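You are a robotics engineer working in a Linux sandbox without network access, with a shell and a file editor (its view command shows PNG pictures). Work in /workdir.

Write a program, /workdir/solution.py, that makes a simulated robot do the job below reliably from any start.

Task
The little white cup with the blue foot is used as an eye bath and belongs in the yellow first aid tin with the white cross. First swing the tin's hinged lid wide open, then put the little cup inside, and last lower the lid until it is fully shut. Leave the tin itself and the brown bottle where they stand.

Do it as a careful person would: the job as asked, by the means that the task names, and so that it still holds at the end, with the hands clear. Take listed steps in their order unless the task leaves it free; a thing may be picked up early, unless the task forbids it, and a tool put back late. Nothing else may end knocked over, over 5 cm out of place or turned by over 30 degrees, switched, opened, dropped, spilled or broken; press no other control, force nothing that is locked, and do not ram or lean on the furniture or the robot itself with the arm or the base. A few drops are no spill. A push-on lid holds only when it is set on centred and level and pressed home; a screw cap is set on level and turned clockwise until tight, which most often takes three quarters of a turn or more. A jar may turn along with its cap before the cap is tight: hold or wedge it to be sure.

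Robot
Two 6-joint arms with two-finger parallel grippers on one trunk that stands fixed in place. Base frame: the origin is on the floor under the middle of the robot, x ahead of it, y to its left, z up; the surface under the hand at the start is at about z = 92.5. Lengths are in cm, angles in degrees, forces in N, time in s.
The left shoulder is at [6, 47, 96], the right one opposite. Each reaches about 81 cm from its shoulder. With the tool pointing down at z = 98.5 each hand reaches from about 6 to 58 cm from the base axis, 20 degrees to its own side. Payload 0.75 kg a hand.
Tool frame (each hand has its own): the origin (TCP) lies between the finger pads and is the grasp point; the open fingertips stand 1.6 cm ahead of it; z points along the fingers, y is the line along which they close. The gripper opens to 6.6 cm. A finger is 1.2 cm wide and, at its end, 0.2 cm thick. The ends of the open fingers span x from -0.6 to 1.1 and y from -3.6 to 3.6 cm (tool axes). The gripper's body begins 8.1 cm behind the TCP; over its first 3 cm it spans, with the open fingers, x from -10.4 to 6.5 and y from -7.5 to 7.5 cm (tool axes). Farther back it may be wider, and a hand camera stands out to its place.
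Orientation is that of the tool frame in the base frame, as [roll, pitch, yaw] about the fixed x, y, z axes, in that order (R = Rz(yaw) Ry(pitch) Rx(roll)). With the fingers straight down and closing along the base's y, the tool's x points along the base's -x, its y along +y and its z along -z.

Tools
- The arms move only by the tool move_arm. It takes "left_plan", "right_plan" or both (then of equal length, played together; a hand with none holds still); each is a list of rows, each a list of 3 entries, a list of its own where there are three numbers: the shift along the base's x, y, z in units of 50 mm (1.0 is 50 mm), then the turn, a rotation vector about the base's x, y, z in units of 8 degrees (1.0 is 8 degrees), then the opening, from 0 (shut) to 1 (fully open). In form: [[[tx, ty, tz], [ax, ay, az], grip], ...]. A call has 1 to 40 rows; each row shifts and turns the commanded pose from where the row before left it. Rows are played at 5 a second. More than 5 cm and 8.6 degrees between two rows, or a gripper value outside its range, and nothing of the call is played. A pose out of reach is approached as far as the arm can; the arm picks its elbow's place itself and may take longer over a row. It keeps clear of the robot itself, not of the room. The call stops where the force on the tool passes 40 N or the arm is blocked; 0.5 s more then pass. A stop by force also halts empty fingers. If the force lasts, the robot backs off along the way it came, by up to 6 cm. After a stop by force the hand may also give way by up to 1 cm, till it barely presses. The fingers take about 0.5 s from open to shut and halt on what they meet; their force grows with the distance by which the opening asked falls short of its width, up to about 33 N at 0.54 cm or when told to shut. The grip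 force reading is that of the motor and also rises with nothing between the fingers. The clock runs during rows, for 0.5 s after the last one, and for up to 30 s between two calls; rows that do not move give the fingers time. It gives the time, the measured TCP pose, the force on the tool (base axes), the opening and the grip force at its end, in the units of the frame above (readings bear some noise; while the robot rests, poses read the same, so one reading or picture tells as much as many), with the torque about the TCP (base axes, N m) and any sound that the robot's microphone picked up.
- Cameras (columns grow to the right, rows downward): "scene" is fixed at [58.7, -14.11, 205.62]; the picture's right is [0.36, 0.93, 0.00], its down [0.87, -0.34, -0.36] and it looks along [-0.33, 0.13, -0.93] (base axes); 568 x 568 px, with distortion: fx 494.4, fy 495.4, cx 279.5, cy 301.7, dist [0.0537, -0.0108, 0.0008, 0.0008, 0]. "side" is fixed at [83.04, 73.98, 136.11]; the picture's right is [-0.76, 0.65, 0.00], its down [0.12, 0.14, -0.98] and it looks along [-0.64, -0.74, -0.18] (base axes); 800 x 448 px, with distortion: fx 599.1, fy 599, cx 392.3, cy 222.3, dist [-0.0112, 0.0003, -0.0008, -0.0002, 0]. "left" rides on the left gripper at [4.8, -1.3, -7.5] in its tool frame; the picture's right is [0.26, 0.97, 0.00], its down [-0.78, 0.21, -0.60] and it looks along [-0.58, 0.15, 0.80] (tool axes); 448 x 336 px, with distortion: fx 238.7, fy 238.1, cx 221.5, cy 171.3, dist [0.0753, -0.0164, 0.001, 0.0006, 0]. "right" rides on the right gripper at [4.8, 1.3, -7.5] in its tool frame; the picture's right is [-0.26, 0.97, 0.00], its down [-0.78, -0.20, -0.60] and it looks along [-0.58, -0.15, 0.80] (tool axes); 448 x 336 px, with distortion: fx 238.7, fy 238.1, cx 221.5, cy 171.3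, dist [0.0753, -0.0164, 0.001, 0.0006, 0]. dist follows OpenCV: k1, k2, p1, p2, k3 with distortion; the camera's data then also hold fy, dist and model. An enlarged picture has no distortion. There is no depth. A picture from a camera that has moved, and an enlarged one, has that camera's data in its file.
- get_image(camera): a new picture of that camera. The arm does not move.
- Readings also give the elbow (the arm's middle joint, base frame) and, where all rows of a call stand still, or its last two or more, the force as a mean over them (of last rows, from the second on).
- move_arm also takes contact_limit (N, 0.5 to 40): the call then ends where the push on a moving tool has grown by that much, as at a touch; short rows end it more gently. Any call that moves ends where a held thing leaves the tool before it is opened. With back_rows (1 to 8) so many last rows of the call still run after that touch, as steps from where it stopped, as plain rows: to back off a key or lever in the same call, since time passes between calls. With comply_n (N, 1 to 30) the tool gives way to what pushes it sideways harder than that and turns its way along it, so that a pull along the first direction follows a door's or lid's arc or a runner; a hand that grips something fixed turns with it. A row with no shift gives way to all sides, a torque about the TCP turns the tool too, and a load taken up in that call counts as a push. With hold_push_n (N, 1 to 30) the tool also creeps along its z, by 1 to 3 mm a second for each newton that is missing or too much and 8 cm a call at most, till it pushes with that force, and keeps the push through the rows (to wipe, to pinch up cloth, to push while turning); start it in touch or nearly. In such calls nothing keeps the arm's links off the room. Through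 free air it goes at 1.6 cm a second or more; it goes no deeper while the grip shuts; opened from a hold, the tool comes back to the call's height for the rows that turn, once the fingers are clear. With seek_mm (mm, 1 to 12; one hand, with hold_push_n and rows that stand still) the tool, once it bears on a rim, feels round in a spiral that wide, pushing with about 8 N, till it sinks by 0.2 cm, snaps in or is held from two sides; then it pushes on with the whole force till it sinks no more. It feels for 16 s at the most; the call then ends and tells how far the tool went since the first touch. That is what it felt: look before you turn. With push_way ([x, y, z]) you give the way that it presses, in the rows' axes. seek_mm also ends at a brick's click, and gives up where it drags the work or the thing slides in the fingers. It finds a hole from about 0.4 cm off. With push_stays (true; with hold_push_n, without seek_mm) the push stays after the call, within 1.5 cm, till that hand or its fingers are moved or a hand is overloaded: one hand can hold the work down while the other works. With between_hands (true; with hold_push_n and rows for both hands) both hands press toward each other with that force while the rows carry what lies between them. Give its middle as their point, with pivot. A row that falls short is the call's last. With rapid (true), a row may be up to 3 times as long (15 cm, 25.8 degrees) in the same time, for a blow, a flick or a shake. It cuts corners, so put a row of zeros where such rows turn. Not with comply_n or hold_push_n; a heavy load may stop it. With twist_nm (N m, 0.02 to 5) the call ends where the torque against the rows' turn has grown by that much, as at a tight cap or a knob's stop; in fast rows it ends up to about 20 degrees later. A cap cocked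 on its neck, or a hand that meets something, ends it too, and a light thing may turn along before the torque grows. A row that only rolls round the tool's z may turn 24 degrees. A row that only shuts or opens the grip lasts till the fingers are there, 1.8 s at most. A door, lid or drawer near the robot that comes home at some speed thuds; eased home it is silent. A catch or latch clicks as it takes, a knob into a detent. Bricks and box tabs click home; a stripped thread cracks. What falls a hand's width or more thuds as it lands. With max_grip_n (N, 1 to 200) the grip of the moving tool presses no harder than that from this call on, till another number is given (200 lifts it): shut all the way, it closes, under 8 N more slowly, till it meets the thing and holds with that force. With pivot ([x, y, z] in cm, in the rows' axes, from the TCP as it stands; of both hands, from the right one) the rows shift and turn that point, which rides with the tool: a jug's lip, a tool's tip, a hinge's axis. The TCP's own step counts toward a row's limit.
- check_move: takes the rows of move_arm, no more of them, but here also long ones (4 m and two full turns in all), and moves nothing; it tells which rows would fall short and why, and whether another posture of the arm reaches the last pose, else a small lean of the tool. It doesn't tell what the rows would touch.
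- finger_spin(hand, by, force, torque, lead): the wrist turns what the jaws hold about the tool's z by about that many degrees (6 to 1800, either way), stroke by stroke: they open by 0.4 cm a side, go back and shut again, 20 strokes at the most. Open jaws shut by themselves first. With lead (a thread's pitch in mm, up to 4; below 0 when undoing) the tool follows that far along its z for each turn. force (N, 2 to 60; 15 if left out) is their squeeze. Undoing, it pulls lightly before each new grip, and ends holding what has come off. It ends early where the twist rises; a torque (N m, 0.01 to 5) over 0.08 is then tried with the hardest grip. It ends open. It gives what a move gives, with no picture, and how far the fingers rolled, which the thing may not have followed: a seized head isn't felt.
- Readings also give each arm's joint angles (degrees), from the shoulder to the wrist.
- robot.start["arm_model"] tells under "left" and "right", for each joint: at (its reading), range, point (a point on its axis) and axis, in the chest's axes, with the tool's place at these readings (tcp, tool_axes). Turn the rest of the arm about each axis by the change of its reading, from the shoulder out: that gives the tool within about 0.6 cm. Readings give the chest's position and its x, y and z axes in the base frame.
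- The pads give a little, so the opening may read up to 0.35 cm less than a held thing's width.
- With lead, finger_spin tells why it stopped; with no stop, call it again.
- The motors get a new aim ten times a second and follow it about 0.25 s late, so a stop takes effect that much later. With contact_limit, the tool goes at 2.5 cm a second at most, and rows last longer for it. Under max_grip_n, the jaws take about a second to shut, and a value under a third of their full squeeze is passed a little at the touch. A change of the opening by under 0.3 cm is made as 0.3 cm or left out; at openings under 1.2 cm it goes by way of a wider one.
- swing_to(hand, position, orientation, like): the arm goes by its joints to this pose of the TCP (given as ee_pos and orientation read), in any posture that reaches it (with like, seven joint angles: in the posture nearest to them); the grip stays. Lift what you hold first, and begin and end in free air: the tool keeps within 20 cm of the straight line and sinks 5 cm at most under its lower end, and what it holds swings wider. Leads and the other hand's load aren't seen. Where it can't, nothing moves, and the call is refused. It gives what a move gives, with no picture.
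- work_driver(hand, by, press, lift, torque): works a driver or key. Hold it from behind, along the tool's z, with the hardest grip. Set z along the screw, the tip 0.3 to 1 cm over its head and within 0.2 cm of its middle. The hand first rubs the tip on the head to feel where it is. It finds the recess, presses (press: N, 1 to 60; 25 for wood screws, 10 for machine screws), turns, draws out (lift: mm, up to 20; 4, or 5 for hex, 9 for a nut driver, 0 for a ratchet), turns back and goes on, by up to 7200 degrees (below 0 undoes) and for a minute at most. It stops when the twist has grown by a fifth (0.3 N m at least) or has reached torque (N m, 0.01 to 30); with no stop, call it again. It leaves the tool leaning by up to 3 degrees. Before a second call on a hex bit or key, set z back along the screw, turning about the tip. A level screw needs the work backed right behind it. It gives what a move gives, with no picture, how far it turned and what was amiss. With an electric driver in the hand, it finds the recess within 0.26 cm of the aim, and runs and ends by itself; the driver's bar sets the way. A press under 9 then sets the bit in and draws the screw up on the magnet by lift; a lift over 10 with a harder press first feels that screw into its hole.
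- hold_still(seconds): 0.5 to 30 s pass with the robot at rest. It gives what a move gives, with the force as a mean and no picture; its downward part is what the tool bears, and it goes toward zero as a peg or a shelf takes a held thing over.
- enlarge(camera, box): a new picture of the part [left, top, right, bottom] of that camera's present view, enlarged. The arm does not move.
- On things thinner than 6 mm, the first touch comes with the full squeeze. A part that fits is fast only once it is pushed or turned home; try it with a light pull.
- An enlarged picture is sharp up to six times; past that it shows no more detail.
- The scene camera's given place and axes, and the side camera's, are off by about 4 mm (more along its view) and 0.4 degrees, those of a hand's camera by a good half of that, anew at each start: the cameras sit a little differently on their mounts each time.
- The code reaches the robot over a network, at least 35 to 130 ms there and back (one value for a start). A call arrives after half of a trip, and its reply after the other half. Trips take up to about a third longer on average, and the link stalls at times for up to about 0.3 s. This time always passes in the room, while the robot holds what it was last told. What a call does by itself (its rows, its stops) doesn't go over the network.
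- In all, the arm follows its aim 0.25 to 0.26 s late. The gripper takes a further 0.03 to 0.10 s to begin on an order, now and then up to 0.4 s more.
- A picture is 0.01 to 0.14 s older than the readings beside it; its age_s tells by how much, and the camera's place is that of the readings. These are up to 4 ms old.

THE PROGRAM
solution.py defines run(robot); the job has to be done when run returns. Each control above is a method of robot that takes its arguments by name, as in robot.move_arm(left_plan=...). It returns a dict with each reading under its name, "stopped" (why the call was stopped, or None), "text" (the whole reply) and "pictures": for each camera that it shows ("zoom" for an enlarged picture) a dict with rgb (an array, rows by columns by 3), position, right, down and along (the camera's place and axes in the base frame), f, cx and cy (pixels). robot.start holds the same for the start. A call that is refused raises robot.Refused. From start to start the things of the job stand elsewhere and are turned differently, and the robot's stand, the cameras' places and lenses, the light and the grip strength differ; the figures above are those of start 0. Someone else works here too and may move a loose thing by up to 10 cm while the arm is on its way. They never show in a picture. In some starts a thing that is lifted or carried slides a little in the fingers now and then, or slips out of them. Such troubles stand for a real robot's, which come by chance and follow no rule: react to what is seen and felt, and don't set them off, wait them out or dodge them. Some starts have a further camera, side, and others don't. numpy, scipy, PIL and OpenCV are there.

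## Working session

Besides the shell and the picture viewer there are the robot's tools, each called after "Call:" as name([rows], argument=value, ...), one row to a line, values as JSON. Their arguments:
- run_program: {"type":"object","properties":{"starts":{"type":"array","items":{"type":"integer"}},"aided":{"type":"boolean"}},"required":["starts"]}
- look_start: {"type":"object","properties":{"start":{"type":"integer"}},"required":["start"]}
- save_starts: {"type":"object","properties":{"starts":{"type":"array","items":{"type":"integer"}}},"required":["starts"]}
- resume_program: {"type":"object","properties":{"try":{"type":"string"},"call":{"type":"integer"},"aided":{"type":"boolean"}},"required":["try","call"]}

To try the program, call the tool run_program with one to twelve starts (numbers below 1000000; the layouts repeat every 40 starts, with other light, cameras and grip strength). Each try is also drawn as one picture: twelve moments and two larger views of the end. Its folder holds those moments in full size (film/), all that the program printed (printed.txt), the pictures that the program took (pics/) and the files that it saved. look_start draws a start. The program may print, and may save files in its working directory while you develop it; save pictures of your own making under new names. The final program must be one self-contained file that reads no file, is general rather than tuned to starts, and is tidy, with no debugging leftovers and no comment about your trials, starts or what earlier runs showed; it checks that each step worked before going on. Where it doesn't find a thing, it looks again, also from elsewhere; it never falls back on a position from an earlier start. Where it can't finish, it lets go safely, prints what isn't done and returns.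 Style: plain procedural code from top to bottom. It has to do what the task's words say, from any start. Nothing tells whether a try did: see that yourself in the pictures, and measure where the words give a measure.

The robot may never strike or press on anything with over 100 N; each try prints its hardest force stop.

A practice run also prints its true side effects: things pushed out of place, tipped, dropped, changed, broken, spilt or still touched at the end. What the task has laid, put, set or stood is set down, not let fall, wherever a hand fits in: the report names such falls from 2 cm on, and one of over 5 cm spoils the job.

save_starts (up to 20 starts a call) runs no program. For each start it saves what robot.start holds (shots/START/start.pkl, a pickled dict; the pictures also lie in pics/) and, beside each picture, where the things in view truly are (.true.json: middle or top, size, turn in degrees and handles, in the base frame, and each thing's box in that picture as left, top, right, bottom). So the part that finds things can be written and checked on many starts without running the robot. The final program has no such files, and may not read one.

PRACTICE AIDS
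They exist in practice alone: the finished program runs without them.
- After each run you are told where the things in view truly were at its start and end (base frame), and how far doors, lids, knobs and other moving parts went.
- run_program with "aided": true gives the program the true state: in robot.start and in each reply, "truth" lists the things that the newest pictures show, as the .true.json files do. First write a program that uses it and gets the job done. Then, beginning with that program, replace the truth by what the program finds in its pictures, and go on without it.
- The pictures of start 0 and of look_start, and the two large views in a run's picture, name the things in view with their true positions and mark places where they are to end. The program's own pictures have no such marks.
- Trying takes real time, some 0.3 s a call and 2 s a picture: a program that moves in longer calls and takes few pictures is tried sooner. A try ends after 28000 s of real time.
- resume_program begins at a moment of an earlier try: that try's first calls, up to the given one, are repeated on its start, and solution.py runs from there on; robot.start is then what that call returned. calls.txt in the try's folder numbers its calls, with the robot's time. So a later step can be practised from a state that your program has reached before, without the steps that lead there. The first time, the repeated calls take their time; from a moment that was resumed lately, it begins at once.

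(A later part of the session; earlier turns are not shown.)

```bash
cd /workdir && cat parts/d_find.py parts/e_plan.py
```

```text
# ---------------------------------------------------------------- finding things

def hide_robot(view, reading, own=None):
    """Mark what the arms cover in a view; own names the hand that carries the camera."""
    for hand in HANDS:
        place, axes = pose_of(reading, hand)
        gap = reading[hand + "_gripper_width"]
        fingers = [finger_shape(side, gap, depths) @ axes.T + place
                   for side in (1, -1) for depths in ((1.6, -2.3), (-2.3, -4.5, -7.2))]
        scale = view["focal"][0] / max(length(place - view["place"]), 1.0)
        mask = silhouette(view, fingers, 5 if hand == own else int(min(1.2 * scale, 30)) + 1)
        if hand != own:
            balls = arm_balls(hand, place, axes)
            for spot, depth, radius in zip(*pixels(view, balls[:, :3]), balls[:, 3]):
                if depth > 10:
                    cv2.circle(mask, spot.astype(int).tolist(), int((radius + 1.2) * view["focal"][0] / depth), 1.0, -1)
        view["hidden"] = np.maximum(view["hidden"], mask)


def search_spans(view, point, reach):
    """Narrowing spans in pixels for a thing at a point that may be off by reach cm."""
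    widest = np.clip(reach * view["focal"][0] / length(point - view["place"]), 6, 45)
    return [int(span) for span in np.geomspace(widest, 3, 6)] + [3]


def counter_spots(step):
    return grid(np.arange(22, 76, step), np.arange(-50, 45, step), [COUNTER])


def spots_near(thing, radius):
    offsets = grid(*2 * [np.arange(-radius, radius, 0.5)])
    return np.c_[thing[:2] + offsets, np.full(len(offsets), COUNTER)][length(offsets) < radius]


def best_spots(spots, scores, least, count):
    """The best-scoring spots that lie apart from each other, with their scores."""
    chosen = []
    while len(chosen) < count and scores.max() > least:
        chosen.append((spots[scores.argmax()], scores.max()))
        scores = np.where(length(spots - chosen[-1][0]) < 5, -np.inf, scores)
    return chosen


def ring(radius, count):
    around = np.linspace(0, 2 * np.pi, count, endpoint=False)
    return radius * np.c_[np.cos(around), np.sin(around)]


def shown_share(view, spots):
    return 1 - sample(view["hidden"], spots, 1.0).mean(axis=-1)


def shown_values(view, measure, spots):
    """A measure at pixel positions, with the mean of the visible ones in place of the hidden ones."""
    shown = sample(view["hidden"], spots, 1.0) < 0.01
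    values = sample(view[measure], spots)
    mean = (values * shown).sum(axis=-1, keepdims=True) / np.maximum(shown.sum(axis=-1, keepdims=True), 1)
    return np.where(shown, values, mean)


def in_and_around(view, parts):
    """Masks of what shows of convex parts, and of a band around them."""
    shown, inside = view["hidden"] == 0, silhouette(view, parts) > 0
    band = silhouette(view, parts, int(0.2 * np.sqrt(inside.sum())) + 3) > 0
    return inside & shown, band & shown & ~inside


def is_wood(view):
    return (view["yellow"] > 0.17) & (view["yellow"] < 0.4) & (view["pale"] > 0.2) & (view["pale"] < 0.55)


def bottle_parts(bottle):
    return [part + [bottle[0], bottle[1], COUNTER] for part in BOTTLE_SHAPE]


def tin_parts(tin, lid):
    hinge = np.vstack([HINGE_SHAPE, swung(HINGE_SHAPE + 1.2 * UP, lid)])
    return [from_tin(tin, part) for part in (BODY_SHAPE, swung(LID_SHAPE, lid), hinge)]


def tin_corners(room):
    return from_tin(room["tin"], np.vstack([grid(*BODY.T), swung(grid(*LID.T), room["lid"])[4:]]))


def as_read(parts, error, place):
    """Where parts seem to be for a camera whose reading is off by the error: a turn about the place, and a shift."""
    spin = turn_by(error[:3])
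    return [(part + error[3:6] - place) @ spin + place for part in parts]


def find_tin(view, yaws, lids):
    """The tin as (x, y, yaw, lid angle) from the largest yellow patch, begun from each of these yaws and lid angles."""
    mask = cv2.morphologyEx(((view["yellow"] > 0.4) & (view["hidden"] == 0)).astype(np.uint8),
                            cv2.MORPH_OPEN, np.ones((3, 3), np.uint8))
    _, _, stats, centres = cv2.connectedComponentsWithStats(mask)

    def model(numbers):
        parts = as_read(tin_parts(numbers[:3], numbers[3]), np.r_[numbers[4:], 0, 0, 0], view["place"])
        return [(parts, view["yellow"], view["hidden"])]

    for k in 1 + np.argsort(-stats[1:, cv2.CC_STAT_AREA])[:3]:
        ray = rays(view, centres[k])
        distance = (COUNTER + 12 - view["place"][2]) / min(ray[2], -1e-3)
        middle = view["place"] + distance * ray
        area = stats[k, cv2.CC_STAT_AREA] * (distance / view["focal"][0]) ** 2
        if 15 < middle[0] < 85 and abs(middle[1]) < 55 and 60 < area < 1200:
            doubt = [5, 5, 25, 8 if len(lids) > 1 else 0.01] + 3 * [view["doubt"]]
            fits = [fit_outlines(view, model, np.r_[middle[:2], guess, 0, 0, 0], doubt, search_spans(view, middle, 6))
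                    for guess in grid(yaws, lids)]
            numbers, share, count, _ = max(fits, key=lambda fit: fit[1] * fit[2])
            SHOW(view, model, numbers, share, count, _, "find")
            if share > 0.45 and count > 20:
                return numbers[:4]
    return None


def cross_side(view, tin, bottle):
    """1 if the view shows that the cross is on the tin's +x side, -1 if on the other, 0 if it doesn't tell."""
    camera = into_tin(tin, view["place"])
    side = np.sign(camera[0])
    face = grid([BODY[1, 0]], np.arange(-9.0, 9.1, 0.5), np.arange(1.5, 13.0, 0.5))
    lean = (abs(camera[0]) - face[:, 0]) / np.maximum(camera[2] - face[:, 2], 1.0)
    face = face[lean * (BODY[1, 2] - face[:, 2]) > LID[1, 0] - BODY[1, 0] + 0.1]
    if not len(face):
        return 0
    across, along = np.abs(face[:, 1]), np.abs(face[:, 2] - CROSS_HEIGHT)
    inset = np.maximum(np.minimum(across, along) - CROSS_BAR, np.maximum(across, along) - CROSS_ARM)
    spots = pixels(view, from_tin(tin, face * [side, 1, 1]))[0]
    hidden = view["hidden"] if bottle is None else np.maximum(view["hidden"], silhouette(view, bottle_parts(bottle), 4))
    shown = sample(hidden, spots, 1.0) < 0.01
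    on, off = shown & (inset < -0.5), shown & (inset > 1.0)
    if min(on.sum(), off.sum()) < 30 or np.linalg.eigvalsh(np.cov(spots[on].T))[0] < 2.0:
        return 0
    yellow, light = sample(view["yellow"], spots), sample(view["light"], spots)
    if np.mean(yellow[off] > 0.45) < 0.6:
        return 0
    if np.mean(yellow[on] > 0.45) > 0.9:
        return -int(side)
    white = (yellow[on] < 0.3) & (light[on] > np.median(light[off]) - 0.3)
    return int(side) if white.mean() > 0.5 else 0


def find_bottle(view):
    """The bottle's (x, y), by its dark shoulder and cap; the counter shows through its body."""
    spots = counter_spots(0.8)
    (shoulder, depth), (cap, _) = pixels(view, spots + 12.0 * UP), pixels(view, spots + 16.5 * UP)
    scale = (view["focal"][0] / np.maximum(depth, 5.0))[:, None, None]
    inner = np.concatenate([shoulder[:, None] + scale * ring(2.2, 10), cap[:, None] + scale * ring(0.9, 5)], axis=1)
    outer = shoulder[:, None] + scale * ring(4.3, 16)
    scores = np.percentile(shown_values(view, "light", outer), 35, axis=1) - shown_values(view, "light", inner).mean(axis=1)
    on_wood = sample(is_wood(view).astype(np.float32), outer).mean(axis=1) > 0.25
    scores[~on_wood | (shown_share(view, inner) < 0.5) | (depth < 5)] = 0
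    best = (0.45, None)
    for spot, _ in best_spots(spots, scores, 0.3, 8):
        bottle, share, _, _ = fit_outlines(view, lambda xy: [(bottle_parts(xy)[1:], -0.4 * view["light"], view["hidden"])],
                                           spot[:2], [1.5, 1.5], search_spans(view, spot, 1.5))
        inside, around = in_and_around(view, bottle_parts(bottle)[1:])
        if inside.sum() > 40 and around.any():
            darker = np.median(view["light"][around]) - np.percentile(view["light"][inside], 70)
            merit = min(darker, 0.6) * is_wood(view)[around].mean() + 0.4 * share
            if merit > best[0]:
                best = (merit, bottle)
    return best[1]


def cup_frame(cup):
    """The foot's middle and the axes of a cup at (x, y, heading, lean); lean is 0 when it stands.

    x and y are those of the bowl's middle, and a lying cup's mouth points along the heading.
    """
    axes = turn("z", cup[2]) @ turn("y", cup[3])
    lowest = min((part @ axes[2]).min() for part in CUP_SHAPE)
    return np.r_[cup[:2] - BOWL_HEIGHT * axes[:2, 2], COUNTER - lowest], axes


def bowl_middle(cup):
    foot, axes = cup_frame(cup)
    return foot + BOWL_HEIGHT * axes[:, 2]


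def cup_parts(foot, axes):
    return [part @ axes.T + foot for part in CUP_SHAPE]


def cup_layers(view, parts):
    """The white bowl, and the blue foot as far as it shows beside the bowl and the stem."""
    return [(parts[:1], view["white"], view["hidden"]),
            (parts[2:], view["blue"], np.maximum(view["hidden"], silhouette(view, parts[:2], 2)))]


def cup_likeness(view, parts):
    """How well the colours in and around these parts suit a white bowl with a blue foot."""
    inside, around = in_and_around(view, parts)
    bowl = inside & (silhouette(view, parts[:1]) > 0)
    if bowl.sum() < 20 or not around.any():
        return 0.0
    pale = np.clip((view["pale"] - np.percentile(view["pale"][around], 30)) / 0.3, 0, 1)
    blue = view["blue"] > 0.12
    overlap = pale[inside].sum() / (inside.sum() + pale[around].sum())
    colour = (np.sum(blue & inside & ~bowl) - 2 * np.sum(blue & (bowl | around))) / bowl.sum()
    return (overlap + colour) * min(1.0, 0.4 + is_wood(view)[around].mean())


def find_cup(view, spots):
    """The cup as (x, y, heading, lean): a pale, bright disc of its size on the wood at one of these spots."""
    centre, depth = pixels(view, spots + 3.3 * UP)
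    scale = (view["focal"][0] / np.maximum(depth, 5.0))[:, None, None]
    inner = centre[:, None] + scale * np.vstack([ring(0.7, 4), ring(1.6, 8)])
    rim, outer = (centre[:, None] + scale * ring(radius, 16) for radius in (2.0, 3.8))
    around = shown_values(view, "pale", outer)
    scores = shown_values(view, "pale", inner).mean(axis=1) - np.percentile(around, (50, 75), axis=1).mean(axis=0)
    bright = shown_values(view, "light", rim).max(axis=1) > np.median(shown_values(view, "light", outer), axis=1) - 0.45
    scores[~bright | (np.percentile(around, 25, axis=1) > 0.55) | (depth < 5)
           | (shown_share(view, inner) < 0.6) | (shown_share(view, outer) < 0.4)] = 0
    best = (0.6, None)
    for spot, _ in best_spots(spots, scores, 0.17, 3):
        for heading, lean in [(0, 0)] + [(heading, LYING) for heading in range(0, 360, 45)]:
            def model(n):
                return [(cup_parts(*cup_frame(np.r_[n, lean])), view["pale"], view["hidden"])]
            cup, share, _, _ = fit_outlines(view, model, [spot[0], spot[1], heading], [1.5, 1.5, 25],
                                            search_spans(view, spot, 1.5)[::2])
            cup = np.r_[cup, lean]
            merit = cup_likeness(view, cup_parts(*cup_frame(cup))) + (0.0 if lean else 0.08)
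            if share > 0.3 and merit > best[0]:
                best = (merit, cup)
    return best[1]


def shows_cup_inside(view, tin, lid):
    """Whether a patch of the cup's white or blue shows through the open tin's mouth."""
    mouth = silhouette(view, [from_tin(tin, MOUTH_SHAPE)]) > 0
    shown = mouth & (view["hidden"] == 0) & (silhouette(view, tin_parts(tin, lid)[1:2], 3) == 0)
    scale = view["focal"][0] / length(from_tin(tin, ROLL_TOPS[1]) - view["place"])
    patch = cv2.blur((shown & (view["pale"] > 0.72)).astype(np.float32), (int(3 * scale),) * 2)
    DBG.append(("inside", patch.max()))
    return patch.max() > 0.6


def counter_maps(view, things):
    """The distance of each cell (1 cm, from MAP_CORNER) from the clutter at the back, and spots with bare wood around."""
    x, y = np.indices(MAP_SIZE) + MAP_CORNER[:, None, None]
    spots = pixels(view, np.stack([x, y, np.full(MAP_SIZE, COUNTER)], axis=-1))[0]
    covered = sample(silhouette(view, things, 4), spots) > 0.5
    wood = sample(view["hidden"], spots, 1.0) < 0.01
    beside = wood & ~covered & (sample(silhouette(view, things, 16), spots) > 0.5)
    warm = sample(cv2.blur(view["warm"], (3, 3)), spots)
    wood &= warm > np.median(warm[beside]) - 0.1
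    # A wall shelf may hide the back of the counter from a camera that looks down from over there.
    wood &= (x < BACK_OF_COUNTER) | (x + view["place"][0] < 2 * BACK_OF_COUNTER + 10)
    bare = cv2.morphologyEx((wood | covered).astype(np.uint8), cv2.MORPH_CLOSE, np.ones((3, 3), np.uint8))
    bare = cv2.morphologyEx(bare, cv2.MORPH_OPEN, np.ones((9, 9), np.uint8))
    clutter = (bare == 0) & (x >= BACK_OF_COUNTER) & (y <= y[bare > 0].max(initial=0.0))
    apart, inside, from_edge, from_things = (cv2.distanceTransform(mask.astype(np.uint8), cv2.DIST_L2, 5)
                                             for mask in (~clutter, clutter, bare, ~covered))
    free = (from_edge > 5) & (from_things > 3) & (x % 3 == 0) & (y % 4 == 0) & (x < BACK_OF_COUNTER) & (np.abs(y) < 35)
    return apart - inside, np.c_[x[free], y[free]]


# ---------------------------------------------------------------- choosing poses and paths

def upright_distance(balls, aside, height):
    """The least distance of balls from an upright thing, given their centres' distance beside it and its height."""
    above = balls[..., 2] - COUNTER - height
    distances = np.hypot(np.maximum(aside, 0), np.maximum(above, 0)) + np.minimum(np.maximum(aside, above), 0)
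    return (distances - balls[..., 3]).min(axis=-1)


def clearance(room, balls, lid):
    """The least distance of a body of balls from the counter and the things on it, and from its cluttered back."""
    distances = [(balls[..., 2] - balls[..., 3]).min(axis=-1) - COUNTER]
    if room["tin"] is not None:
        local = into_tin(room["tin"], balls[..., :3])
        beside = box_distance(local[..., :2], BODY[:, :2])
        # A body is either outside the tin or reaches in through its mouth; it can't be on both sides of the thin wall.
        distances += [np.maximum(upright_distance(balls, beside, BODY[1, 2]),
                                 upright_distance(balls, np.maximum(-beside - WALL, beside - 4), BODY[1, 2])),
                      (box_distance(swung(local, -np.asarray(lid)[..., None]), LID) - balls[..., 3]).min(axis=-1)]
    for name, radius, height in (("bottle", BOTTLE_RADIUS + 0.5, BOTTLE_HEIGHT), ("cup", CUP_RADIUS + 1, CUP_HEIGHT)):
        if room[name] is not None:
            distances.append(upright_distance(balls, length(balls[..., :2] - room[name][:2]) - radius, height))
    aside = sample(room["clutter"], (balls[..., :2] - MAP_CORNER)[..., ::-1], 20.0)
    return np.min(distances, axis=0), upright_distance(balls, aside, APPLIANCE_HEIGHT)


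def tightness(margin, wanted):
    """No cost for the wanted margin or more, and a steeply rising one for less."""
    return np.maximum(wanted / np.maximum(margin, 0.1) - 1, 0) + 20 * np.maximum(0.1 - margin, 0)
< truncated lines 288-305 >
...xis=1)).max(axis=(1, 2), initial=0) < 70)
    risks = 1000 - slack.min(axis=1)
    if able.any():
        risks[able] = pose_risks(room, hand, places[able], axes[able], lid, tips, *wanted).max(axis=1)
    for failed_hand, failed_axes in room["failures"]:
        risks += (failed_hand == hand) * (np.sum(axes[:, 0] * failed_axes, axis=(1, 2)) > 2.85)
    return risks


def search(cost, bounds):
    """The least cost within bounds and the numbers that give it; cost takes many rows of numbers at once.

    The best of many random guesses are improved by random steps, and fewer of them are kept in each round.
    """
    random, (low, high), size = np.random.default_rng(0), np.transpose(bounds), len(bounds)
    best = random.uniform(low, high, (300 * size, size))
    costs = cost(best)
    for kept in np.geomspace(9 * size, 3, 4 * size).astype(int):
        order, shape = np.argsort(costs)[:kept], (36 * size // kept, kept, size)
        steps = random.normal(size=shape) * 10 ** random.uniform(-2.2, -0.5, shape) * (random.random(shape) < 0.6)
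        tried = np.clip(best[order] + steps * (high - low), low, high)
        costs = np.vstack([costs[order], cost(tried.reshape(-1, size)).reshape(-1, kept)])
        best, costs = np.vstack([best[None, order], tried])[costs.argmin(axis=0), np.arange(kept)], costs.min(axis=0)
    return costs.min(), best[costs.argmin()]


def cheapest(options, what):
    """The rest of the option with the least cost, which comes first in each."""
    cost, *rest = min(options, key=lambda option: option[0])
    DBG.append(cost)
    if cost > TOO_RISKY:
        raise Unfinished("no arm can safely reach " + what)
    return rest


def plan_travel(room, hand, start, goal, tips):
    """Poses from one set of joint angles to another, raised on the way as far as the things in between need."""
    paths = []
    for early, shoulder, elbow, level in grid((0, 0.15, 0.33), (0, -5, -10, -17, -26), (-10, 0, 10, 20), (0, 1)):
        detour = np.array([0, shoulder, elbow, 0, -level * (shoulder + elbow), 0])
        first, second = (np.clip(start + share * (goal - start) + detour, JOINT_LOW + 4, JOINT_HIGH - 4)
                         for share in (early, 1 - early))
        paths.append(np.vstack([between(start, first, 8), between(first, second, 24), between(second, goal, 8)]))
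    places, axes = tool_pose(hand, np.array(paths))
    risks = pose_risks(room, hand, places, axes, room["lid"], tips, FREE_ROOM + 1)
    best = np.argmin(risks.max(axis=1) + 3 * risks.mean(axis=1) + 0.02 * length(np.diff(places, axis=1)).sum(axis=1))
    if risks[best].max() > max(TOO_RISKY, risks[best, 0] + 1, risks[best, -1] + 1):
        raise Unfinished(f"there is no free way for the {hand} arm")
    return list(zip(places[best], axes[best]))


def view_costs(camera, places, axes, points):
    """The share of the points that a hand camera would miss from each pose."""
    if points is None:
        return 0.0
    mount, along = camera
    toward = (points - places[:, None]) @ axes - mount
    aside = np.degrees(np.arccos(np.clip(toward @ along / length(toward), -1, 1)))
    return np.mean(np.clip((aside - 30) / 15, 0, 1) + aside / 300, axis=-1)


def plan_staging(room, hand, camera, place, axes, tips, points):
    """A place in free air with a view of the points, joined by a clear straight way to a pose close to the work."""
    def cost(offsets):
        way = place + offsets[:, None] * np.linspace(0.1, 1.0, 7)[:, None]
        return (2 * pose_risks(room, hand, way, axes, room["lid"], tips, 1.5).mean(axis=1)
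                + 2 * pose_risks(room, hand, way[:, -1], axes, room["lid"], tips, FREE_ROOM)
                + 3 * view_costs(camera, way[:, -1], axes, points) + 0.08 * length(offsets))
    return place + search(cost, [(-16, 16), (-16, 16), (-5, 16)])[1]


def plan_look(room, cameras, point, directions, distance):
    """A hand and its pose for a look at a point from about one of these directions."""
    directions = np.array(directions) / length(directions)[:, None]
    axes = aim(*grid(np.arange(-120, 121, 15), np.arange(0, 91, 15), np.arange(-180, 180, 45)).T)
    options = []
    for hand, (mount, along) in cameras.items():
        places = point - axes @ (mount + distance * along)
        costs = (path_risks(room, hand, places[:, None], axes[:, None], room["lid"], finger_balls(FULL_GAP), FREE_ROOM + 1)
                 + 10 * (1 + (axes @ along @ directions.T).min(axis=1)))
        options.append((costs.min(), hand, places[costs.argmin()], axes[costs.argmin()]))
    return cheapest(options, "a place to look from")


def lifting_path(room, side, numbers):
    """Places, axes and lid angles that take the lower fingertip up the wall, under the lip, round the hinge and away.

    Once the lid has a start, the tip lets go of it to reach farther in, since sliding on it would drag the tin.
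    The numbers are the place along the lip and the hand's slant to the wall, its pitch and its lean.
    """
    tin, lid, wall = room["tin"], room["lid"], BODY[1, 0] - room["depth"]
    across, slant, pitch, lean = np.moveaxis(numbers, -1, 0)[..., None]
    axes = aim(tin[2] + 180 + slant, pitch, lean - 90 * side)
    toward_wall = -np.sign(axes[..., 0] @ turn("z", tin[2])[:, :1])
    tip = [FINGER[0, 1:3].mean(), side * FULL_GAP / 2, FINGER[0, 0]] + toward_wall * [np.ptp(FINGER[0, 1:3]) / 2, 0, 0]
    climb = swung([[wall + 2.0, 0, 12.0], [wall + 1.5, 0, 10.5], [wall + 0.7, 0, 11.5], [wall, 0, 13.2]], lid)
    angles = lid + (WIDE_OPEN - lid) * np.r_[0.0, 0.07, 0.14, 0.26, 0.2, 0.2, np.linspace(0.3, 1, 7)]
    radii = np.r_[wall - HINGE[0] - np.array([0.0, 0.1, 0.2, 0.3, 0.3]), [LIFTING_RADIUS] * 8]
    arc = swung(HINGE + radii[:, None] * [1, 0, 0], angles)
    points = np.vstack([climb, arc, arc[-1] + [2.5, 0.0, 0.0]]) + across[..., None] * [0, 1, 0]
    back = np.r_[3.0, 1.0, np.zeros(len(climb) + len(arc) - 2), 3.0]
    places = from_tin(tin, points) - apply(axes, tip) - back[:, None] * axes[..., 2]
    return places, np.broadcast_to(axes, places.shape + (3,)), np.maximum.accumulate(np.r_[[lid] * len(climb), angles, lid])


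def plan_opening(room, cameras):
    """The hand and its path for lifting the lid."""
    options, some = [], [0, 1, 3, 6, 9, 11, 13, 15, -2, -1]
    for hand, side in itertools.product(HANDS, (1, -1)):
        def cost(numbers):
            places, axes, lids = lifting_path(room, side, numbers)
            across, slant, pitch, lean = numbers.T
            camera_out = into_tin(room["tin"], places[:, 3] + axes[:, 3] @ cameras[hand][0])[:, 0] - BODY[1, 0]
            return (path_risks(room, hand, places[:, some], axes[:, some], lids[some], finger_balls(FULL_GAP, side), 0.7)
                    + (slant / 70) ** 4 + ((pitch - 8) / 18) ** 2 + (lean / 30) ** 2 + (across / 11) ** 6
                    + 0.5 * np.maximum(6 - camera_out, 0))
        least, numbers = search(cost, [(-11.2, 11.2), (-100, 100), (-5, 35), (-25, 25)])
        options.append((least, hand, *lifting_path(room, side, numbers)))
        DBG.append((hand, side, least, numbers))
    return cheapest(options, "the lip of the lid")


def shutting_path(room, numbers, steps):
    """Places, axes and lid angles that bring the shut fingers behind the lid, lower it and rise again.

    The numbers are the place along the lid, the hand's heading, pitch and roll, and its pitch at the end.
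    """
    across, heading, pitch, roll, last_pitch = np.moveaxis(numbers, -1, 0)[..., None]
    done = np.r_[0.0, 0.0, np.linspace(0, 1, steps), 1.0]
    lids = room["lid"] * (1 - done)
    axes = aim(heading, pitch + done * (last_pitch - pitch), roll)
    points = np.tile([HINGE[0] + 9.0, 0.0, LID[1, 2] + 0.3], (len(done), 1))
    points[[0, 1, -1]] += [[1.5, 0.0, 2.0], [0.0, 0.0, 1.6], [0.0, 0.0, 2.0]]
    back = np.r_[4.0, np.zeros(steps + 1), 2.0]
    tips = from_tin(room["tin"], swung(points + across[..., None] * [0, 1, 0], lids))
    return tips - axes @ [FINGER[0, 1:3].mean(), 0.0, FINGER[0, 0]] - back[:, None] * axes[..., 2], axes, lids


def plan_shutting(room, cameras):
    """The hand and its path for lowering the lid."""
    options = []
    for hand in HANDS:
        def cost(numbers):
            across, _, pitch, _, last_pitch = numbers.T
            places, axes, lids = shutting_path(room, numbers, 5)
            return (path_risks(room, hand, places, axes, lids, finger_balls(0.0, 1, -1), 0.8)
                    + 3 * view_costs(cameras[hand], places[:, 0] - 4 * axes[:, 0, :, 2] + 4 * UP, axes[:, 0], tin_corners(room))
                    + 0.5 * (across / 9) ** 4 + 0.5 * (1 - last_pitch / 90) ** 2 + 0.5 * ((last_pitch - pitch) / 45) ** 2)
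        least, numbers = search(cost, [(-10, 10), (-135, 135), (0, 90), (0, 360), (30, 90)])
        options.append((least, hand, *shutting_path(room, numbers, 11)))
        DBG.append((hand, least, numbers))
    return cheapest(options, "the back of the lid")


def picking_path(cup, grips, spins):
    """Places and axes that come to a cup and rise with it, for grips (poses of the TCP in the cup's frame)."""
    foot, frame = cup_frame(cup)
    frames = frame @ turn("z", spins)
    grasp, axes = foot + apply(frames, grips[0]), frames @ grips[1]
    return np.stack([grasp - 7.5 * axes[..., 2], grasp - 3.5 * axes[..., 2], grasp, grasp + 5 * UP], axis=-2), axes


def grip_costs(grips):
    """Steep grips hold better than flat ones, and wide ones better than narrow ones."""
    return 1.5 * (1 + grips[1][..., 2, 2]) + 0.4 / grips[2]


def one_grip(grips, index):
    return grips[0][index], grips[1][index], grips[2]


def as_table(grip):
    return grip[0][None, None], grip[1][None, None], grip[2]


def picking_gap(grip):
    return min(grip[2] + PICKING_PLAY, FULL_GAP)


def picking_costs(room, hand, cup, grips):
    """For each grip the least cost of picking the cup up, and the turn about the cup's axis that gives it."""
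    spins = np.arange(0, 360, 10)
    places, axes = picking_path(cup, [part[:, :, None] for part in grips[:2]], spins)
    risks = path_risks(dict(room, cup=None), hand, places.reshape(-1, 4, 3), axes.reshape(-1, 1, 3, 3), room["lid"],
                       finger_balls(picking_gap(grips)), 1.2).reshape(places.shape[:3])
    return risks.min(axis=-1) + grip_costs(grips), spins[risks.argmin(axis=-1)]


def lowering_path(seat, numbers):
    """The cup's foot and axes on its way down to a seat (the same two at rest there).

    The numbers are its turn about its axis, its nod and lean, the gap left under it, and the further nod and the
    offset that it has at the start.
    """
    spin, nod, lean, gap, first_nod, x, y = np.moveaxis(numbers, -1, 0)[..., None]
    heights = np.array([8.5, 6.0, 3.6, 1.4, 0.0])
    ahead = (heights / heights[0]) ** 1.5
    frames = seat[1][..., None, :, :] @ turn("z", spin) @ turn("y", nod + ahead * first_nod) @ turn("x", lean)
    rise = heights + gap + FOOT_RADIUS * np.radians(np.hypot(nod, lean))
    return seat[0][..., None, :] + np.stack([ahead * x, ahead * y, rise], axis=-1), frames


def hand_path(feet, frames, grip):
    return feet + apply(frames, grip[0][..., None, :]), frames @ grip[1][..., None, :, :]


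def plan_lowering(room, hand, grips, costs, seats, spins=(-270, 270)):
    """The least cost of setting the cup on one of the seats (foot, axes, cost), with the grip's index, the seat and the path."""
    room = dict(room, cup=None)
    feet, frames, seat_costs = (np.array(part) for part in zip(*seats))

    def cost(numbers):
        index, seat = tuple(numbers[:, :2].astype(int).T), numbers[:, 2].astype(int)
        _, nod, lean, gap, first_nod, x, y = numbers[:, 3:].T
        path = lowering_path((feet[seat], frames[seat]), numbers[:, 3:])
        risks = path_risks(room, hand, *hand_path(*path, one_grip(grips, index)), room["lid"],
                           finger_balls(grips[2] + LEAVING_PLAY), 1.5, 2.2)
        return (risks + tightness(clearance(room, placed(CUP_BALLS, *path), room["lid"])[0].min(axis=1), 1.8) + costs[index]
                + seat_costs[seat] + (nod / 8) ** 2 + (lean / 5) ** 2 + (gap / 0.6) ** 2
                + (first_nod / 25) ** 2 + (x * x + y * y) / 15)

    least, numbers = search(cost, [(0, count - 0.01) for count in (*costs.shape, len(seats))]
                            + [spins, (-14, 14), (-9, 9), (0.1, 1.0), (-25, 25), (-4, 4), (-4, 4)])
    seat = seats[int(numbers[2])]
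    DBG.append((hand, least, numbers))
    return least, tuple(numbers[:2].astype(int)), seat, lowering_path(seat, numbers[3:])


def tin_seats(room):
    """The floor of the tin is taken by bandage rolls, so the cup is stood on one of them."""
    return [(top, np.eye(3), 0.0) for top in from_tin(room["tin"], ROLL_TOPS)]


def counter_seats(room, hand, onward_hand, onward_grip):
    """Free spots from which the cup can be taken on; a lying cup may first be turned with its mouth to the arm."""
    seats = []
    for spot in room["free spots"]:
        cost = picking_costs(room, onward_hand, np.r_[spot, 0, 0], as_table(onward_grip))[0].item()
        seats.append((*cup_frame(np.r_[spot, 0, 0]), cost))
        if room["cup"][3]:
            heading = np.degrees(np.arctan2(*(SHOULDER[hand][:2] - spot)[::-1]))
            seats.append((*cup_frame(np.r_[spot, heading, LYING]), cost + 2 * RELAY_COST))
    return sorted(seats, key=lambda seat: seat[2])


def best_carrying(room, ways, seats):
    """Of the ways (hand, grips, their costs) to hold the cup, the best for the seats: its cost, hand, grip and seat."""
    best = (np.inf,)
    for hand, grips, costs in sorted(ways, key=lambda way: way[2].min()):
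        if costs.min() < best[0]:
            cost, index, seat, _ = plan_lowering(room, hand, grips, costs, seats(hand))
            best = min(best, (cost, hand, one_grip(grips, index), seat), key=lambda option: option[0])
    return best


def plan_carrying(room):
    """The hand, its grip and turn for picking the cup up, and the seats to take it to.

    Where no hand does well both at the cup and in the tin, the cup is first taken to a better spot on the counter.
    """
    ways = [(hand, grips, picking_costs(room, hand, room["cup"], grips)[0]) for hand in HANDS for grips in GRIPS]
    direct, hand, grip, _ = best_carrying(room, ways, lambda _: tin_seats(room))
    options = [(direct, hand, grip, tin_seats(room))]
    if direct > RELAY_COST and len(room["free spots"]):
        onward, *second, _ = best_carrying(room, [(hand, grips, grip_costs(grips)) for hand, grips, _ in ways], lambda _: tin_seats(room))
        if direct > onward + RELAY_COST:
            cost, hand, grip, seat = best_carrying(room, ways, lambda hand: counter_seats(room, hand, *second))
            options.append((cost + onward + RELAY_COST, hand, grip, [seat]))
            DBG.append(("relay", onward, second, cost, direct))
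    hand, grip, seats = cheapest(options, "the cup and the tin")
    return hand, grip, picking_costs(room, hand, room["cup"], as_table(grip))[1].item(), seats
```

```bash
cd /workdir && sed -n 26,52p parts/e_plan.py; cat parts/f_move.py parts/g_look.py
```

```text
def tightness(margin, wanted):
    """No cost for the wanted margin or more, and a steeply rising one for less."""
    return np.maximum(wanted / np.maximum(margin, 0.1) - 1, 0) + 20 * np.maximum(0.1 - margin, 0)


def pose_risks(room, hand, places, axes, lid, tips, tip_room, arm_room=3.0):
    """For poses of the TCP, a cost for the nearness of the arm's limits and of things to the arm and its tips."""
    arm, arm_back = clearance(room, arm_balls(hand, places, axes), lid)
    tip, tip_back = clearance(room, placed(tips, places, axes), lid)
    return (tightness(joints_for(hand, places + room["shift"], axes)[1], room["slack"]) + tightness(arm, max(tip_room, arm_room))
            + tightness(tip, tip_room) + 0.5 * np.maximum(3.0 - np.minimum(arm_back, tip_back), 0))


def path_risks(room, hand, places, axes, lid, tips, *wanted):
    """The worst risk along each of many short paths; very high for those that the arm can't follow.

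    A path costs more for each time that the hand has failed while it was turned about the same way.
    """
    axes = np.broadcast_to(axes, places.shape + (3,))
    joints, slack = joints_for(hand, places + room["shift"], axes)
    able = (slack.min(axis=1) > 0.1) & (np.abs(np.diff(joints, axis=1)).max(axis=(1, 2), initial=0) < 70)
    risks = 1000 - slack.min(axis=1)
    if able.any():
        risks[able] = pose_risks(room, hand, places[able], axes[able], lid, tips, *wanted).max(axis=1)
    for failed_hand, failed_axes in room["failures"]:
        risks += (failed_hand == hand) * (np.sum(axes[:, 0] * failed_axes, axis=(1, 2)) > 2.85)
# ---------------------------------------------------------------- moving

def holds_cup(rig, hand):
    return rig["held"] is not None and rig["held"]["hand"] == hand


def command(rig, hand, poses, rest=0):
    """Lead the tool through poses, counted from where it is read, so that each call also takes up the arm's sag."""
    place, axes = pose_of(rig["reading"], hand)
    grip, rows = rig["gaps"][hand] / FULL_GAP, []
    for next_place, next_axes in poses:
        shift, spin = next_place - place, turn_between(axes, next_axes)
        count = int(max(length(shift) / 3.5, length(spin) / 7.5)) + 1
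        rows += [[(shift / count / 5).tolist(), (spin / count / 8).tolist(), grip]] * count
        place, axes = next_place, next_axes
    rows += [[[0.0] * 3, [0.0] * 3, grip]] * rest
    for first in range(0, len(rows), 40):
        rig["reading"] = rig["robot"].move_arm(**{hand + "_plan": rows[first:first + 40]})
        if holds_cup(rig, hand) and rig["reading"][hand + "_gripper_width"] < 0.25 * rig["held"]["grip"][2]:
            rig["held"] = None
            raise Unfinished("the cup slipped out of the fingers")
        if rig["reading"]["stopped"]:
            raise Unfinished(f"the {hand} arm was stopped ({rig['reading']['stopped']})")


def set_gap(rig, hand, gap):
    rig["gaps"][hand] = min(gap, FULL_GAP)
    command(rig, hand, [], rest=4)
    return rig["reading"][hand + "_gripper_width"]


def off_by(rig, hand, place, axes):
    """How far the tool is read from a pose, with five degrees counted as a centimetre."""
    now_place, now_axes = pose_of(rig["reading"], hand)
    return np.hypot(length(place - now_place), length(turn_between(now_axes, axes)) / 5)


def settle(rig, hand, place, axes, tolerance):
    """Go to a pose and correct toward the tolerance, without building up a hard push on what may be in the way."""
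    pushed = 0.0
    for _ in range(6):
        command(rig, hand, [(place, axes)])
        off = off_by(rig, hand, place, axes)
        pushed += off
        if off < tolerance or pushed > 3.0:
            break
    if off > 2.5:
        raise Unfinished(f"the {hand} arm doesn't get where it should")


def true_pose(rig, hand):
    """The working hand's pose after allowing for its error: a turn about its wrist, and a shift."""
    place, axes = pose_of(rig["reading"], hand)
    true_axes = turn_by(rig["error"][:3]) @ axes
    return place - rig["error"][3:] + WRIST_TO_TCP * (true_axes - axes)[:, 2], true_axes


def reading_for(rig, hand, place, axes):
    """The reading at which the hand truly has this pose; at full stretch it is leaned a little toward the shoulder."""
    read_axes = turn_by(-rig["error"][:3]) @ axes
    place = place + rig["error"][3:] + WRIST_TO_TCP * (read_axes - axes)[:, 2]
    for _ in range(12):
        wrist = place - WRIST_TO_TCP * read_axes[:, 2] - SHOULDER[hand]
        if length(wrist) > LONGEST_REACH - 0.1:
            about = np.cross(read_axes[:, 2], wrist)
            read_axes = turn_by(0.5 * about / length(about)) @ read_axes
    return place, read_axes


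def creep(rig, hand, places, axes, step, tolerance):
    """Go through true poses in short straight steps, catching up at each of them."""
    place, now_axes = true_pose(rig, hand)
    for next_place, next_axes in zip(places, np.broadcast_to(axes, (len(places), 3, 3))):
        shift, spin = next_place - place, turn_between(now_axes, next_axes)
        count = int(max(length(shift), length(spin) / 5) / step) + 1
        for share in np.arange(1, count + 1) / count:
            settle(rig, hand, *reading_for(rig, hand, place + share * shift, turn_by(share * spin) @ now_axes), tolerance)
        place, now_axes = next_place, next_axes


def touch_down(rig, hand):
    """Lower the hand in small steps until it has borne on something for five of them, then ease the push."""
    heights = []
    while len(heights) < 6 or (heights[-6] - heights[-1] > 0.3 and len(heights) < 30):
        place, axes = pose_of(rig["reading"], hand)
        command(rig, hand, [(place - 0.25 * UP, axes)])
        heights.append(pose_of(rig["reading"], hand)[0][2])
    DBG.append(("heights", np.array(heights)))
    place, axes = pose_of(rig["reading"], hand)
    command(rig, hand, [(place + 0.8 * UP, axes)])


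def cup_in_hand(grip):
    """The cup's foot and axes in the tool frame, for a grip (the TCP's pose in the cup's frame)."""
    return -grip[0] @ grip[1], grip[1].T


def tips_of(rig, hand):
    """Balls that cover a hand's fingers and what they hold."""
    fingers = finger_balls(rig["reading"][hand + "_gripper_width"])
    if not holds_cup(rig, hand):
        return fingers
    return np.vstack([fingers, placed(np.vstack([CUP_BALLS, [0.0, 0.0, 1.0, FOOT_RADIUS]]), *cup_in_hand(rig["held"]["grip"]))])


def travel(rig, room, hand, place, axes):
    """Go to a pose in free air on a way that keeps clear of everything. The hand's error is unknown after that."""
    rig["error"], rig["sighting"] = np.zeros(6), None
    for _ in range(3):
        start, goal = (joints_for(hand, *pose)[0] for pose in (pose_of(rig["reading"], hand), (place, axes)))
        poses = plan_travel(room, hand, start, goal, tips_of(rig, hand))
        way = np.cumsum([0] + [length(b[0] - a[0]) / 2 + length(turn_between(a[1], b[1])) / 5 for a, b in zip(poses, poses[1:])])
        command(rig, hand, [poses[k] for k in np.flatnonzero(np.diff(way // 1)) + 1] + [(place, axes)], rest=1)
        if off_by(rig, hand, place, axes) < 4:
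            return settle(rig, hand, place, axes, 0.7)
    raise Unfinished(f"the {hand} arm doesn't get where it should")


def park(rig, room, hands=HANDS):
    """Take hands back to where they began, out of the cameras' way, and open them if they are empty."""
    for hand in hands:
        place, axes = pose_of(rig["robot"].start, hand)
        if off_by(rig, hand, place, axes) > 3:
            travel(rig, room, hand, place, axes)
        if not holds_cup(rig, hand) and rig["gaps"][hand] < FULL_GAP:
            set_gap(rig, hand, FULL_GAP)


def go(rig, room, hand, place, axes):
    """Bring one hand to a pose in free air, with the other one out of its way."""
    park(rig, room, [other for other in HANDS if other != hand])
    travel(rig, room, hand, place, axes)


def come_near(rig, room, hand, place, axes, points):
    """Bring a hand to free air near a pose at the work, with these points in its camera's view."""
    go(rig, room, hand, plan_staging(room, hand, rig["cameras"][hand], place, axes, tips_of(rig, hand), points), axes)
    rig["at work"] = hand


def withdraw(rig, room):
    """Draw the hand that is at the work straight back into free air."""
    hand = rig["at work"]
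    if hand is not None:
        place, axes = true_pose(rig, hand)
        creep(rig, hand, [plan_staging(room, hand, rig["cameras"][hand], place, axes, tips_of(rig, hand), None)], axes, 2.5, 1.2)
        rig["at work"] = None


# ---------------------------------------------------------------- looking

def camera_mount(start, hand):
    """A hand camera's place in the tool frame, and its line of sight past the fingers."""
    place, axes = pose_of(start, hand)
    picture = start["pictures"][hand]
    sight = np.array(picture["along"]) - 0.15 * np.array(picture["down"])
    return (picture["position"] - place) @ axes, sight @ axes / length(sight)


def in_tool_frame(view, place, axes):
    return dict(view, place=(view["place"] - place) @ axes, axes=view["axes"] @ axes)


def mount_error(start, hand):
    """How far off (tool frame) a hand camera sees its own open fingertips."""
    view = in_tool_frame(make_view(start["pictures"][hand]), *pose_of(start, hand))
    hidden = np.maximum(view["hidden"], silhouette(view, [finger_shape(side, FULL_GAP, (-1.8, -4.5, -7.0)) for side in (1, -1)], 6))
    offset, share, _, _ = fit_outlines(
        view, lambda n: [([finger_shape(side, FULL_GAP, (1.6, -2.3)) + n for side in (1, -1)], -view["light"], hidden)],
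        np.zeros(3), [0.3] * 3, (16, 12, 8, 5, 3, 3))
    return offset if share > 0.5 else np.zeros(3)


def sight_grip(rig, hand, view):
    """Find how the cup sits in the fingers by now, and mark what it hides. It counts as shifted only on good grounds."""
    own = in_tool_frame(view, *pose_of(rig["reading"], hand))
    place, axes, width = rig["held"]["grip"]

    def grip_of(numbers):
        spin = turn("y", numbers[0]) @ turn("x", numbers[1])
        return spin @ (place - BOWL_HEIGHT * UP) + BOWL_HEIGHT * UP + numbers[2:], spin @ axes, width

    def model(numbers):
        return cup_layers(own, cup_parts(*cup_in_hand(grip_of(numbers))))

    fits = [fit_outlines(own, model, np.zeros(5), [0.5, 0.5, 0.03, 0.03, 0.03], (3,))]
    fits += [fit_outlines(own, model, [nod, 0, 0, 0, 0], [4, 2, 0.6, 0.3, 0.6], (24, 16, 10, 6, 3, 3)) for nod in (0, -20, 20)]
    numbers, share, count, _ = fits[np.argmax([fit[2] * weight for fit, weight in zip(fits, (1.15, 1.0, 0.75, 0.75))])]
    SHOW(own, model, numbers, share, count, _, "grip")
    if share > 0.5:
        rig["held"]["grip"] = grip_of(numbers)
    view["hidden"] = np.maximum(view["hidden"], silhouette(own, cup_parts(*cup_in_hand(rig["held"]["grip"])), 6))


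def look(rig, camera):
    """A camera's view, with what the robot hides in it."""
    view = make_view(rig["robot"].get_image(camera=camera)["pictures"][camera])
    if camera in HANDS:
        view["place"] -= pose_of(rig["reading"], camera)[1] @ rig["mount errors"][camera]
        view["doubt"] = 4.0
    hide_robot(view, rig["reading"], camera)
    if holds_cup(rig, camera):
        sight_grip(rig, camera, view)
    return view


def look_closer(rig, view, parts):
    """An enlarged view of these parts from the scene camera, or its whole view if they are out of it."""
    spots = pixels(view, np.vstack(parts))[0]
    size = np.array(view["light"].shape[::-1])
    low, high = np.clip([spots.min(axis=0) - 40, spots.max(axis=0) + 40], 0, size).astype(int).tolist()
    if min(high[0] - low[0], high[1] - low[1]) < 40:
        return view
    view = make_view(rig["robot"].enlarge(camera="scene", box=low + high)["pictures"]["zoom"])
    hide_robot(view, rig["reading"])
    return view


def look_from(rig, room, point, directions, distance):
    """Bring a hand camera to look at a point from about one of these directions; gives the hand."""
    hand, place, axes = plan_look(room, rig["cameras"], point, directions, distance)
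    go(rig, room, hand, place, axes)
    return hand


def wrist_of(rig, hand):
    place, axes = pose_of(rig["reading"], hand)
    return place - WRIST_TO_TCP * axes[:, 2]


def put_right(rig, hand, view):
    """A hand camera's view from where that camera truly is."""
    error, wrist = rig["error"], wrist_of(rig, hand)
    spin = turn_by(error[:3])
    return dict(view, place=wrist + spin @ (view["place"] - wrist) - error[3:], axes=view["axes"] @ spin.T)


def error_doubt(rig, hand):
    """The covariance of the working hand's error; it grows with the way that the hand has gone since the last sighting."""
    if rig["sighting"] is None:
        return ERROR_DOUBT
    covariance, pose = rig["sighting"]
    way = off_by(rig, hand, *pose)
    return 1.5 * covariance + np.diag(np.repeat([0.15 + 0.06 * way, 0.05 + 0.02 * way], 3) ** 2)


def note_error(rig, hand, numbers, covariance):
    rig["error"], rig["sighting"] = numbers[:6], (covariance[:6, :6], pose_of(rig["reading"], hand))


def sight_tin(rig, room, hand, view, lids=None):
    """Fit the tin in a hand camera's view to learn the hand's error against it, and the lid's angle from these guesses.

    With no error known yet, the fit is begun from several turns of the hand. Tells whether the tin was seen.
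    """
    tin, wrist = room["tin"], wrist_of(rig, hand)
    camera = into_tin(tin, view["place"])

    def model(numbers):
        parts = as_read(tin_parts(tin, numbers[6]), numbers, wrist)
        hidden = view["hidden"]
        if room["bottle"] is not None and length(room["bottle"] - view["place"][:2]) < length(camera[:2]) + 5:
            hidden = np.maximum(hidden, silhouette(view, as_read(bottle_parts(room["bottle"]), numbers, wrist), 8))
        layers = [(parts, view["yellow"], hidden)]
        if room["front known"] and camera[0] > BODY[1, 0] + 2:
            layers.append((as_read([from_tin(tin, bar) for bar in CROSS_SHAPE], numbers, wrist), -view["yellow"], hidden))
        if room["lid"] > OPEN_ENOUGH and not room["cup inside"]:
            beyond = 1 - silhouette(view, as_read([from_tin(tin, MOUTH_SHAPE)], numbers, wrist))
            layers.append((as_read([from_tin(tin, roll) for roll in ROLL_SHAPE], numbers, wrist), view["pale"],
                           np.max([hidden, beyond, silhouette(view, parts[1:2])], axis=0)))
        return layers

    guesses, spans = [rig["error"]], (28, 18, 12, 8, 5, 3, 3)
    if rig["sighting"] is None:
        guesses, spans = np.c_[np.vstack([np.zeros(3), 4.5 * np.eye(3), -4.5 * np.eye(3)]), np.zeros((7, 3))], (40, *spans)
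    doubt = block_diag(error_doubt(rig, hand), (5.0 if lids else 1.0 if room["lid"] else 0.01) ** 2)
    fits = [fit_outlines(view, model, np.r_[guess, lid], doubt, spans) for guess in guesses for lid in lids or [room["lid"]]]
    numbers, share, count, covariance = max(fits, key=lambda fit: fit[1] * fit[2])
    SHOW(view, model, numbers, share, count, covariance, "tin")
    if share < 0.45 or count < (40 if rig["sighting"] is None else 20):
        return False
    note_error(rig, hand, numbers, covariance)
    if lids:
        room["lid"] = float(numbers[6]) if numbers[6] > SHUT_ENOUGH else 0.0
    return True


def check_tin(rig, room, hand, lids=None):
    """Take a hand camera's view, which has to show the tin; gives that view put right."""
    view = look(rig, hand)
    if not sight_tin(rig, room, hand, view, lids):
        raise Unfinished("the hand camera doesn't show the tin where it was seen")
    return put_right(rig, hand, view)


def check_cup(rig, room, hand):
    """Fit the cup in a hand camera's view to learn the hand's error against it. The cup has to be where it was seen."""
    view, cup, wrist = look(rig, hand), room["cup"], wrist_of(rig, hand)
    guess = rig["error"]
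    if rig["sighting"] is None:
        seen = find_cup(view, spots_near(cup, 5.0))
        if seen is None:
            room["not the cup"].append(cup)
            raise Unfinished("the cup isn't where it was seen")
        guess = np.r_[np.zeros(3), seen[:2] - cup[:2], 0.0]

    def model(numbers):
        return cup_layers(view, as_read(cup_parts(*cup_frame(cup)), numbers, wrist))

    error, share, count, covariance = fit_outlines(view, model, guess, error_doubt(rig, hand), (24, 16, 10, 6, 3, 3))
    SHOW(view, model, error, share, count, covariance, "cup")
    if share < 0.5 or count < 15:
        raise Unfinished("the cup isn't as it was seen")
    note_error(rig, hand, error, covariance)


def lookouts(rig, room, scene):
    """The scene camera's view, then views of one part of the counter after another from a hand camera high above it."""
    yield scene
    for x, y in ((46, -25), (46, 25), (50, 0), (50, -45), (50, 45)):
        hand = look_from(rig, room, np.array([x, y, COUNTER]), [[-0.3, 0, 1]], 42)
        view = look(rig, hand)
        yield put_right(rig, hand, view) if room["tin"] is not None and sight_tin(rig, room, hand, view) else view


def look_for(rig, room, scene, finder):
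    """What a finder makes of the first view in which it finds anything, or None."""
    return next((found for found in map(finder, lookouts(rig, room, scene)) if found is not None), None)


def survey_tin(rig, room, scene):
    """Find the tin; where it was seen before, it keeps its front."""
    known = room["tin"] is not None
    yaws = room["tin"][2] + np.array([-25, 0, 25]) if known else np.arange(0, 180, 30)
    lids = (0, 25, 50, 75, WIDE_OPEN) if room["lid touched"] else (0,)
    found = look_for(rig, room, scene, lambda view: find_tin(view, yaws, lids))
    if found is None:
        raise Unfinished("the tin is nowhere to be seen")
    room["tin"] = found[:3]
    return found[3]


def survey_front(rig, room, scene):
    """The lid's lip is over the cross: find which long side has it, by a hand camera if need be."""
    tin = room["tin"]
    side = cross_side(look_closer(rig, scene, tin_parts(tin, 0)), tin, room["bottle"])
    for slant in (0, 35, -35):
        if not side:
            outward = turn("z", tin[2] + slant)[:, 0]
            hand = look_from(rig, room, from_tin(tin, [0, 0, 9]), [outward + 0.8 * UP, 0.8 * UP - outward], 32)
            side = cross_side(check_tin(rig, room, hand), tin, room["bottle"])
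    if not side:
        raise Unfinished("the cross on the tin is nowhere to be seen")
    room["tin"], room["front known"] = tin + [0, 0, 90 - 90 * side], True


def survey_lid(rig, room, seen):
    """Settle the lid's angle. Seen from above, only a lid that stands up is sure; else a hand camera looks from lower down."""
    if min(seen, room["lid"]) > 65:
        room["lid"] = seen
    else:
        directions = turn("z", room["tin"][2] + np.arange(-90, 91, 15))[..., 0] + 0.3 * UP
        hand = look_from(rig, room, from_tin(room["tin"], [0, 0, 13]), directions, 30)
        check_tin(rig, room, hand, sorted({0.0, 12.0, seen, room["lid"]}))


def survey_cup(rig, room, scene):
    """Find the cup on the counter or, once it has been carried, in the open tin."""
    tin, spots = room["tin"], counter_spots(0.6)
    spots = spots[box_distance(into_tin(tin, spots + UP), BODY) > 1.5]
    for place in room["not the cup"]:
        spots = spots[length(spots[:, :2] - place[:2]) > 1.5]
    room["cup"] = find_cup(scene, spots)
    if room["cup"] is not None:
        closer = find_cup(look_closer(rig, scene, cup_parts(*cup_frame(room["cup"]))), spots_near(room["cup"], 2.0))
        room["cup"] = room["cup"] if closer is None else closer
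    if room["cup carried"]:
        room["cup inside"] = shows_cup_inside(look_closer(rig, scene, tin_parts(tin, room["lid"])), tin, room["lid"])
        if not room["cup inside"] and room["cup"] is None:
            hand = look_from(rig, room, from_tin(tin, ROLL_TOPS[1]), [UP + 0.2 * turn("z", tin[2])[:, 0]], 32)
            room["cup inside"] = shows_cup_inside(check_tin(rig, room, hand), tin, room["lid"])
    if room["cup inside"]:
        room["cup"] = None
    elif room["cup"] is None:
        room["cup"] = look_for(rig, room, scene, lambda view: find_cup(view, spots))
        if room["cup"] is None:
            room["not the cup"] = []
            raise Unfinished("the cup is nowhere to be seen")


def survey(rig, room):
    """With both hands out of the way, see where everything is and how far the job has got."""
    park(rig, room)
    scene = look(rig, "scene")
    lid = survey_tin(rig, room, scene)
    bottle = find_bottle(scene) if room["front known"] else look_for(rig, room, scene, find_bottle)
    room["bottle"] = room["bottle"] if bottle is None else bottle
    things = tin_parts(room["tin"], lid) + ([] if room["bottle"] is None else bottle_parts(room["bottle"]))
    cup = find_cup(scene, counter_spots(0.6))
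    room["clutter"], room["free spots"] = counter_maps(scene, things + ([] if cup is None else cup_parts(*cup_frame(cup))))
    if not room["front known"]:
        survey_front(rig, room, scene)
    if room["lid touched"]:
        survey_lid(rig, room, lid)
    if not room["cup inside"]:
        survey_cup(rig, room, scene)
```

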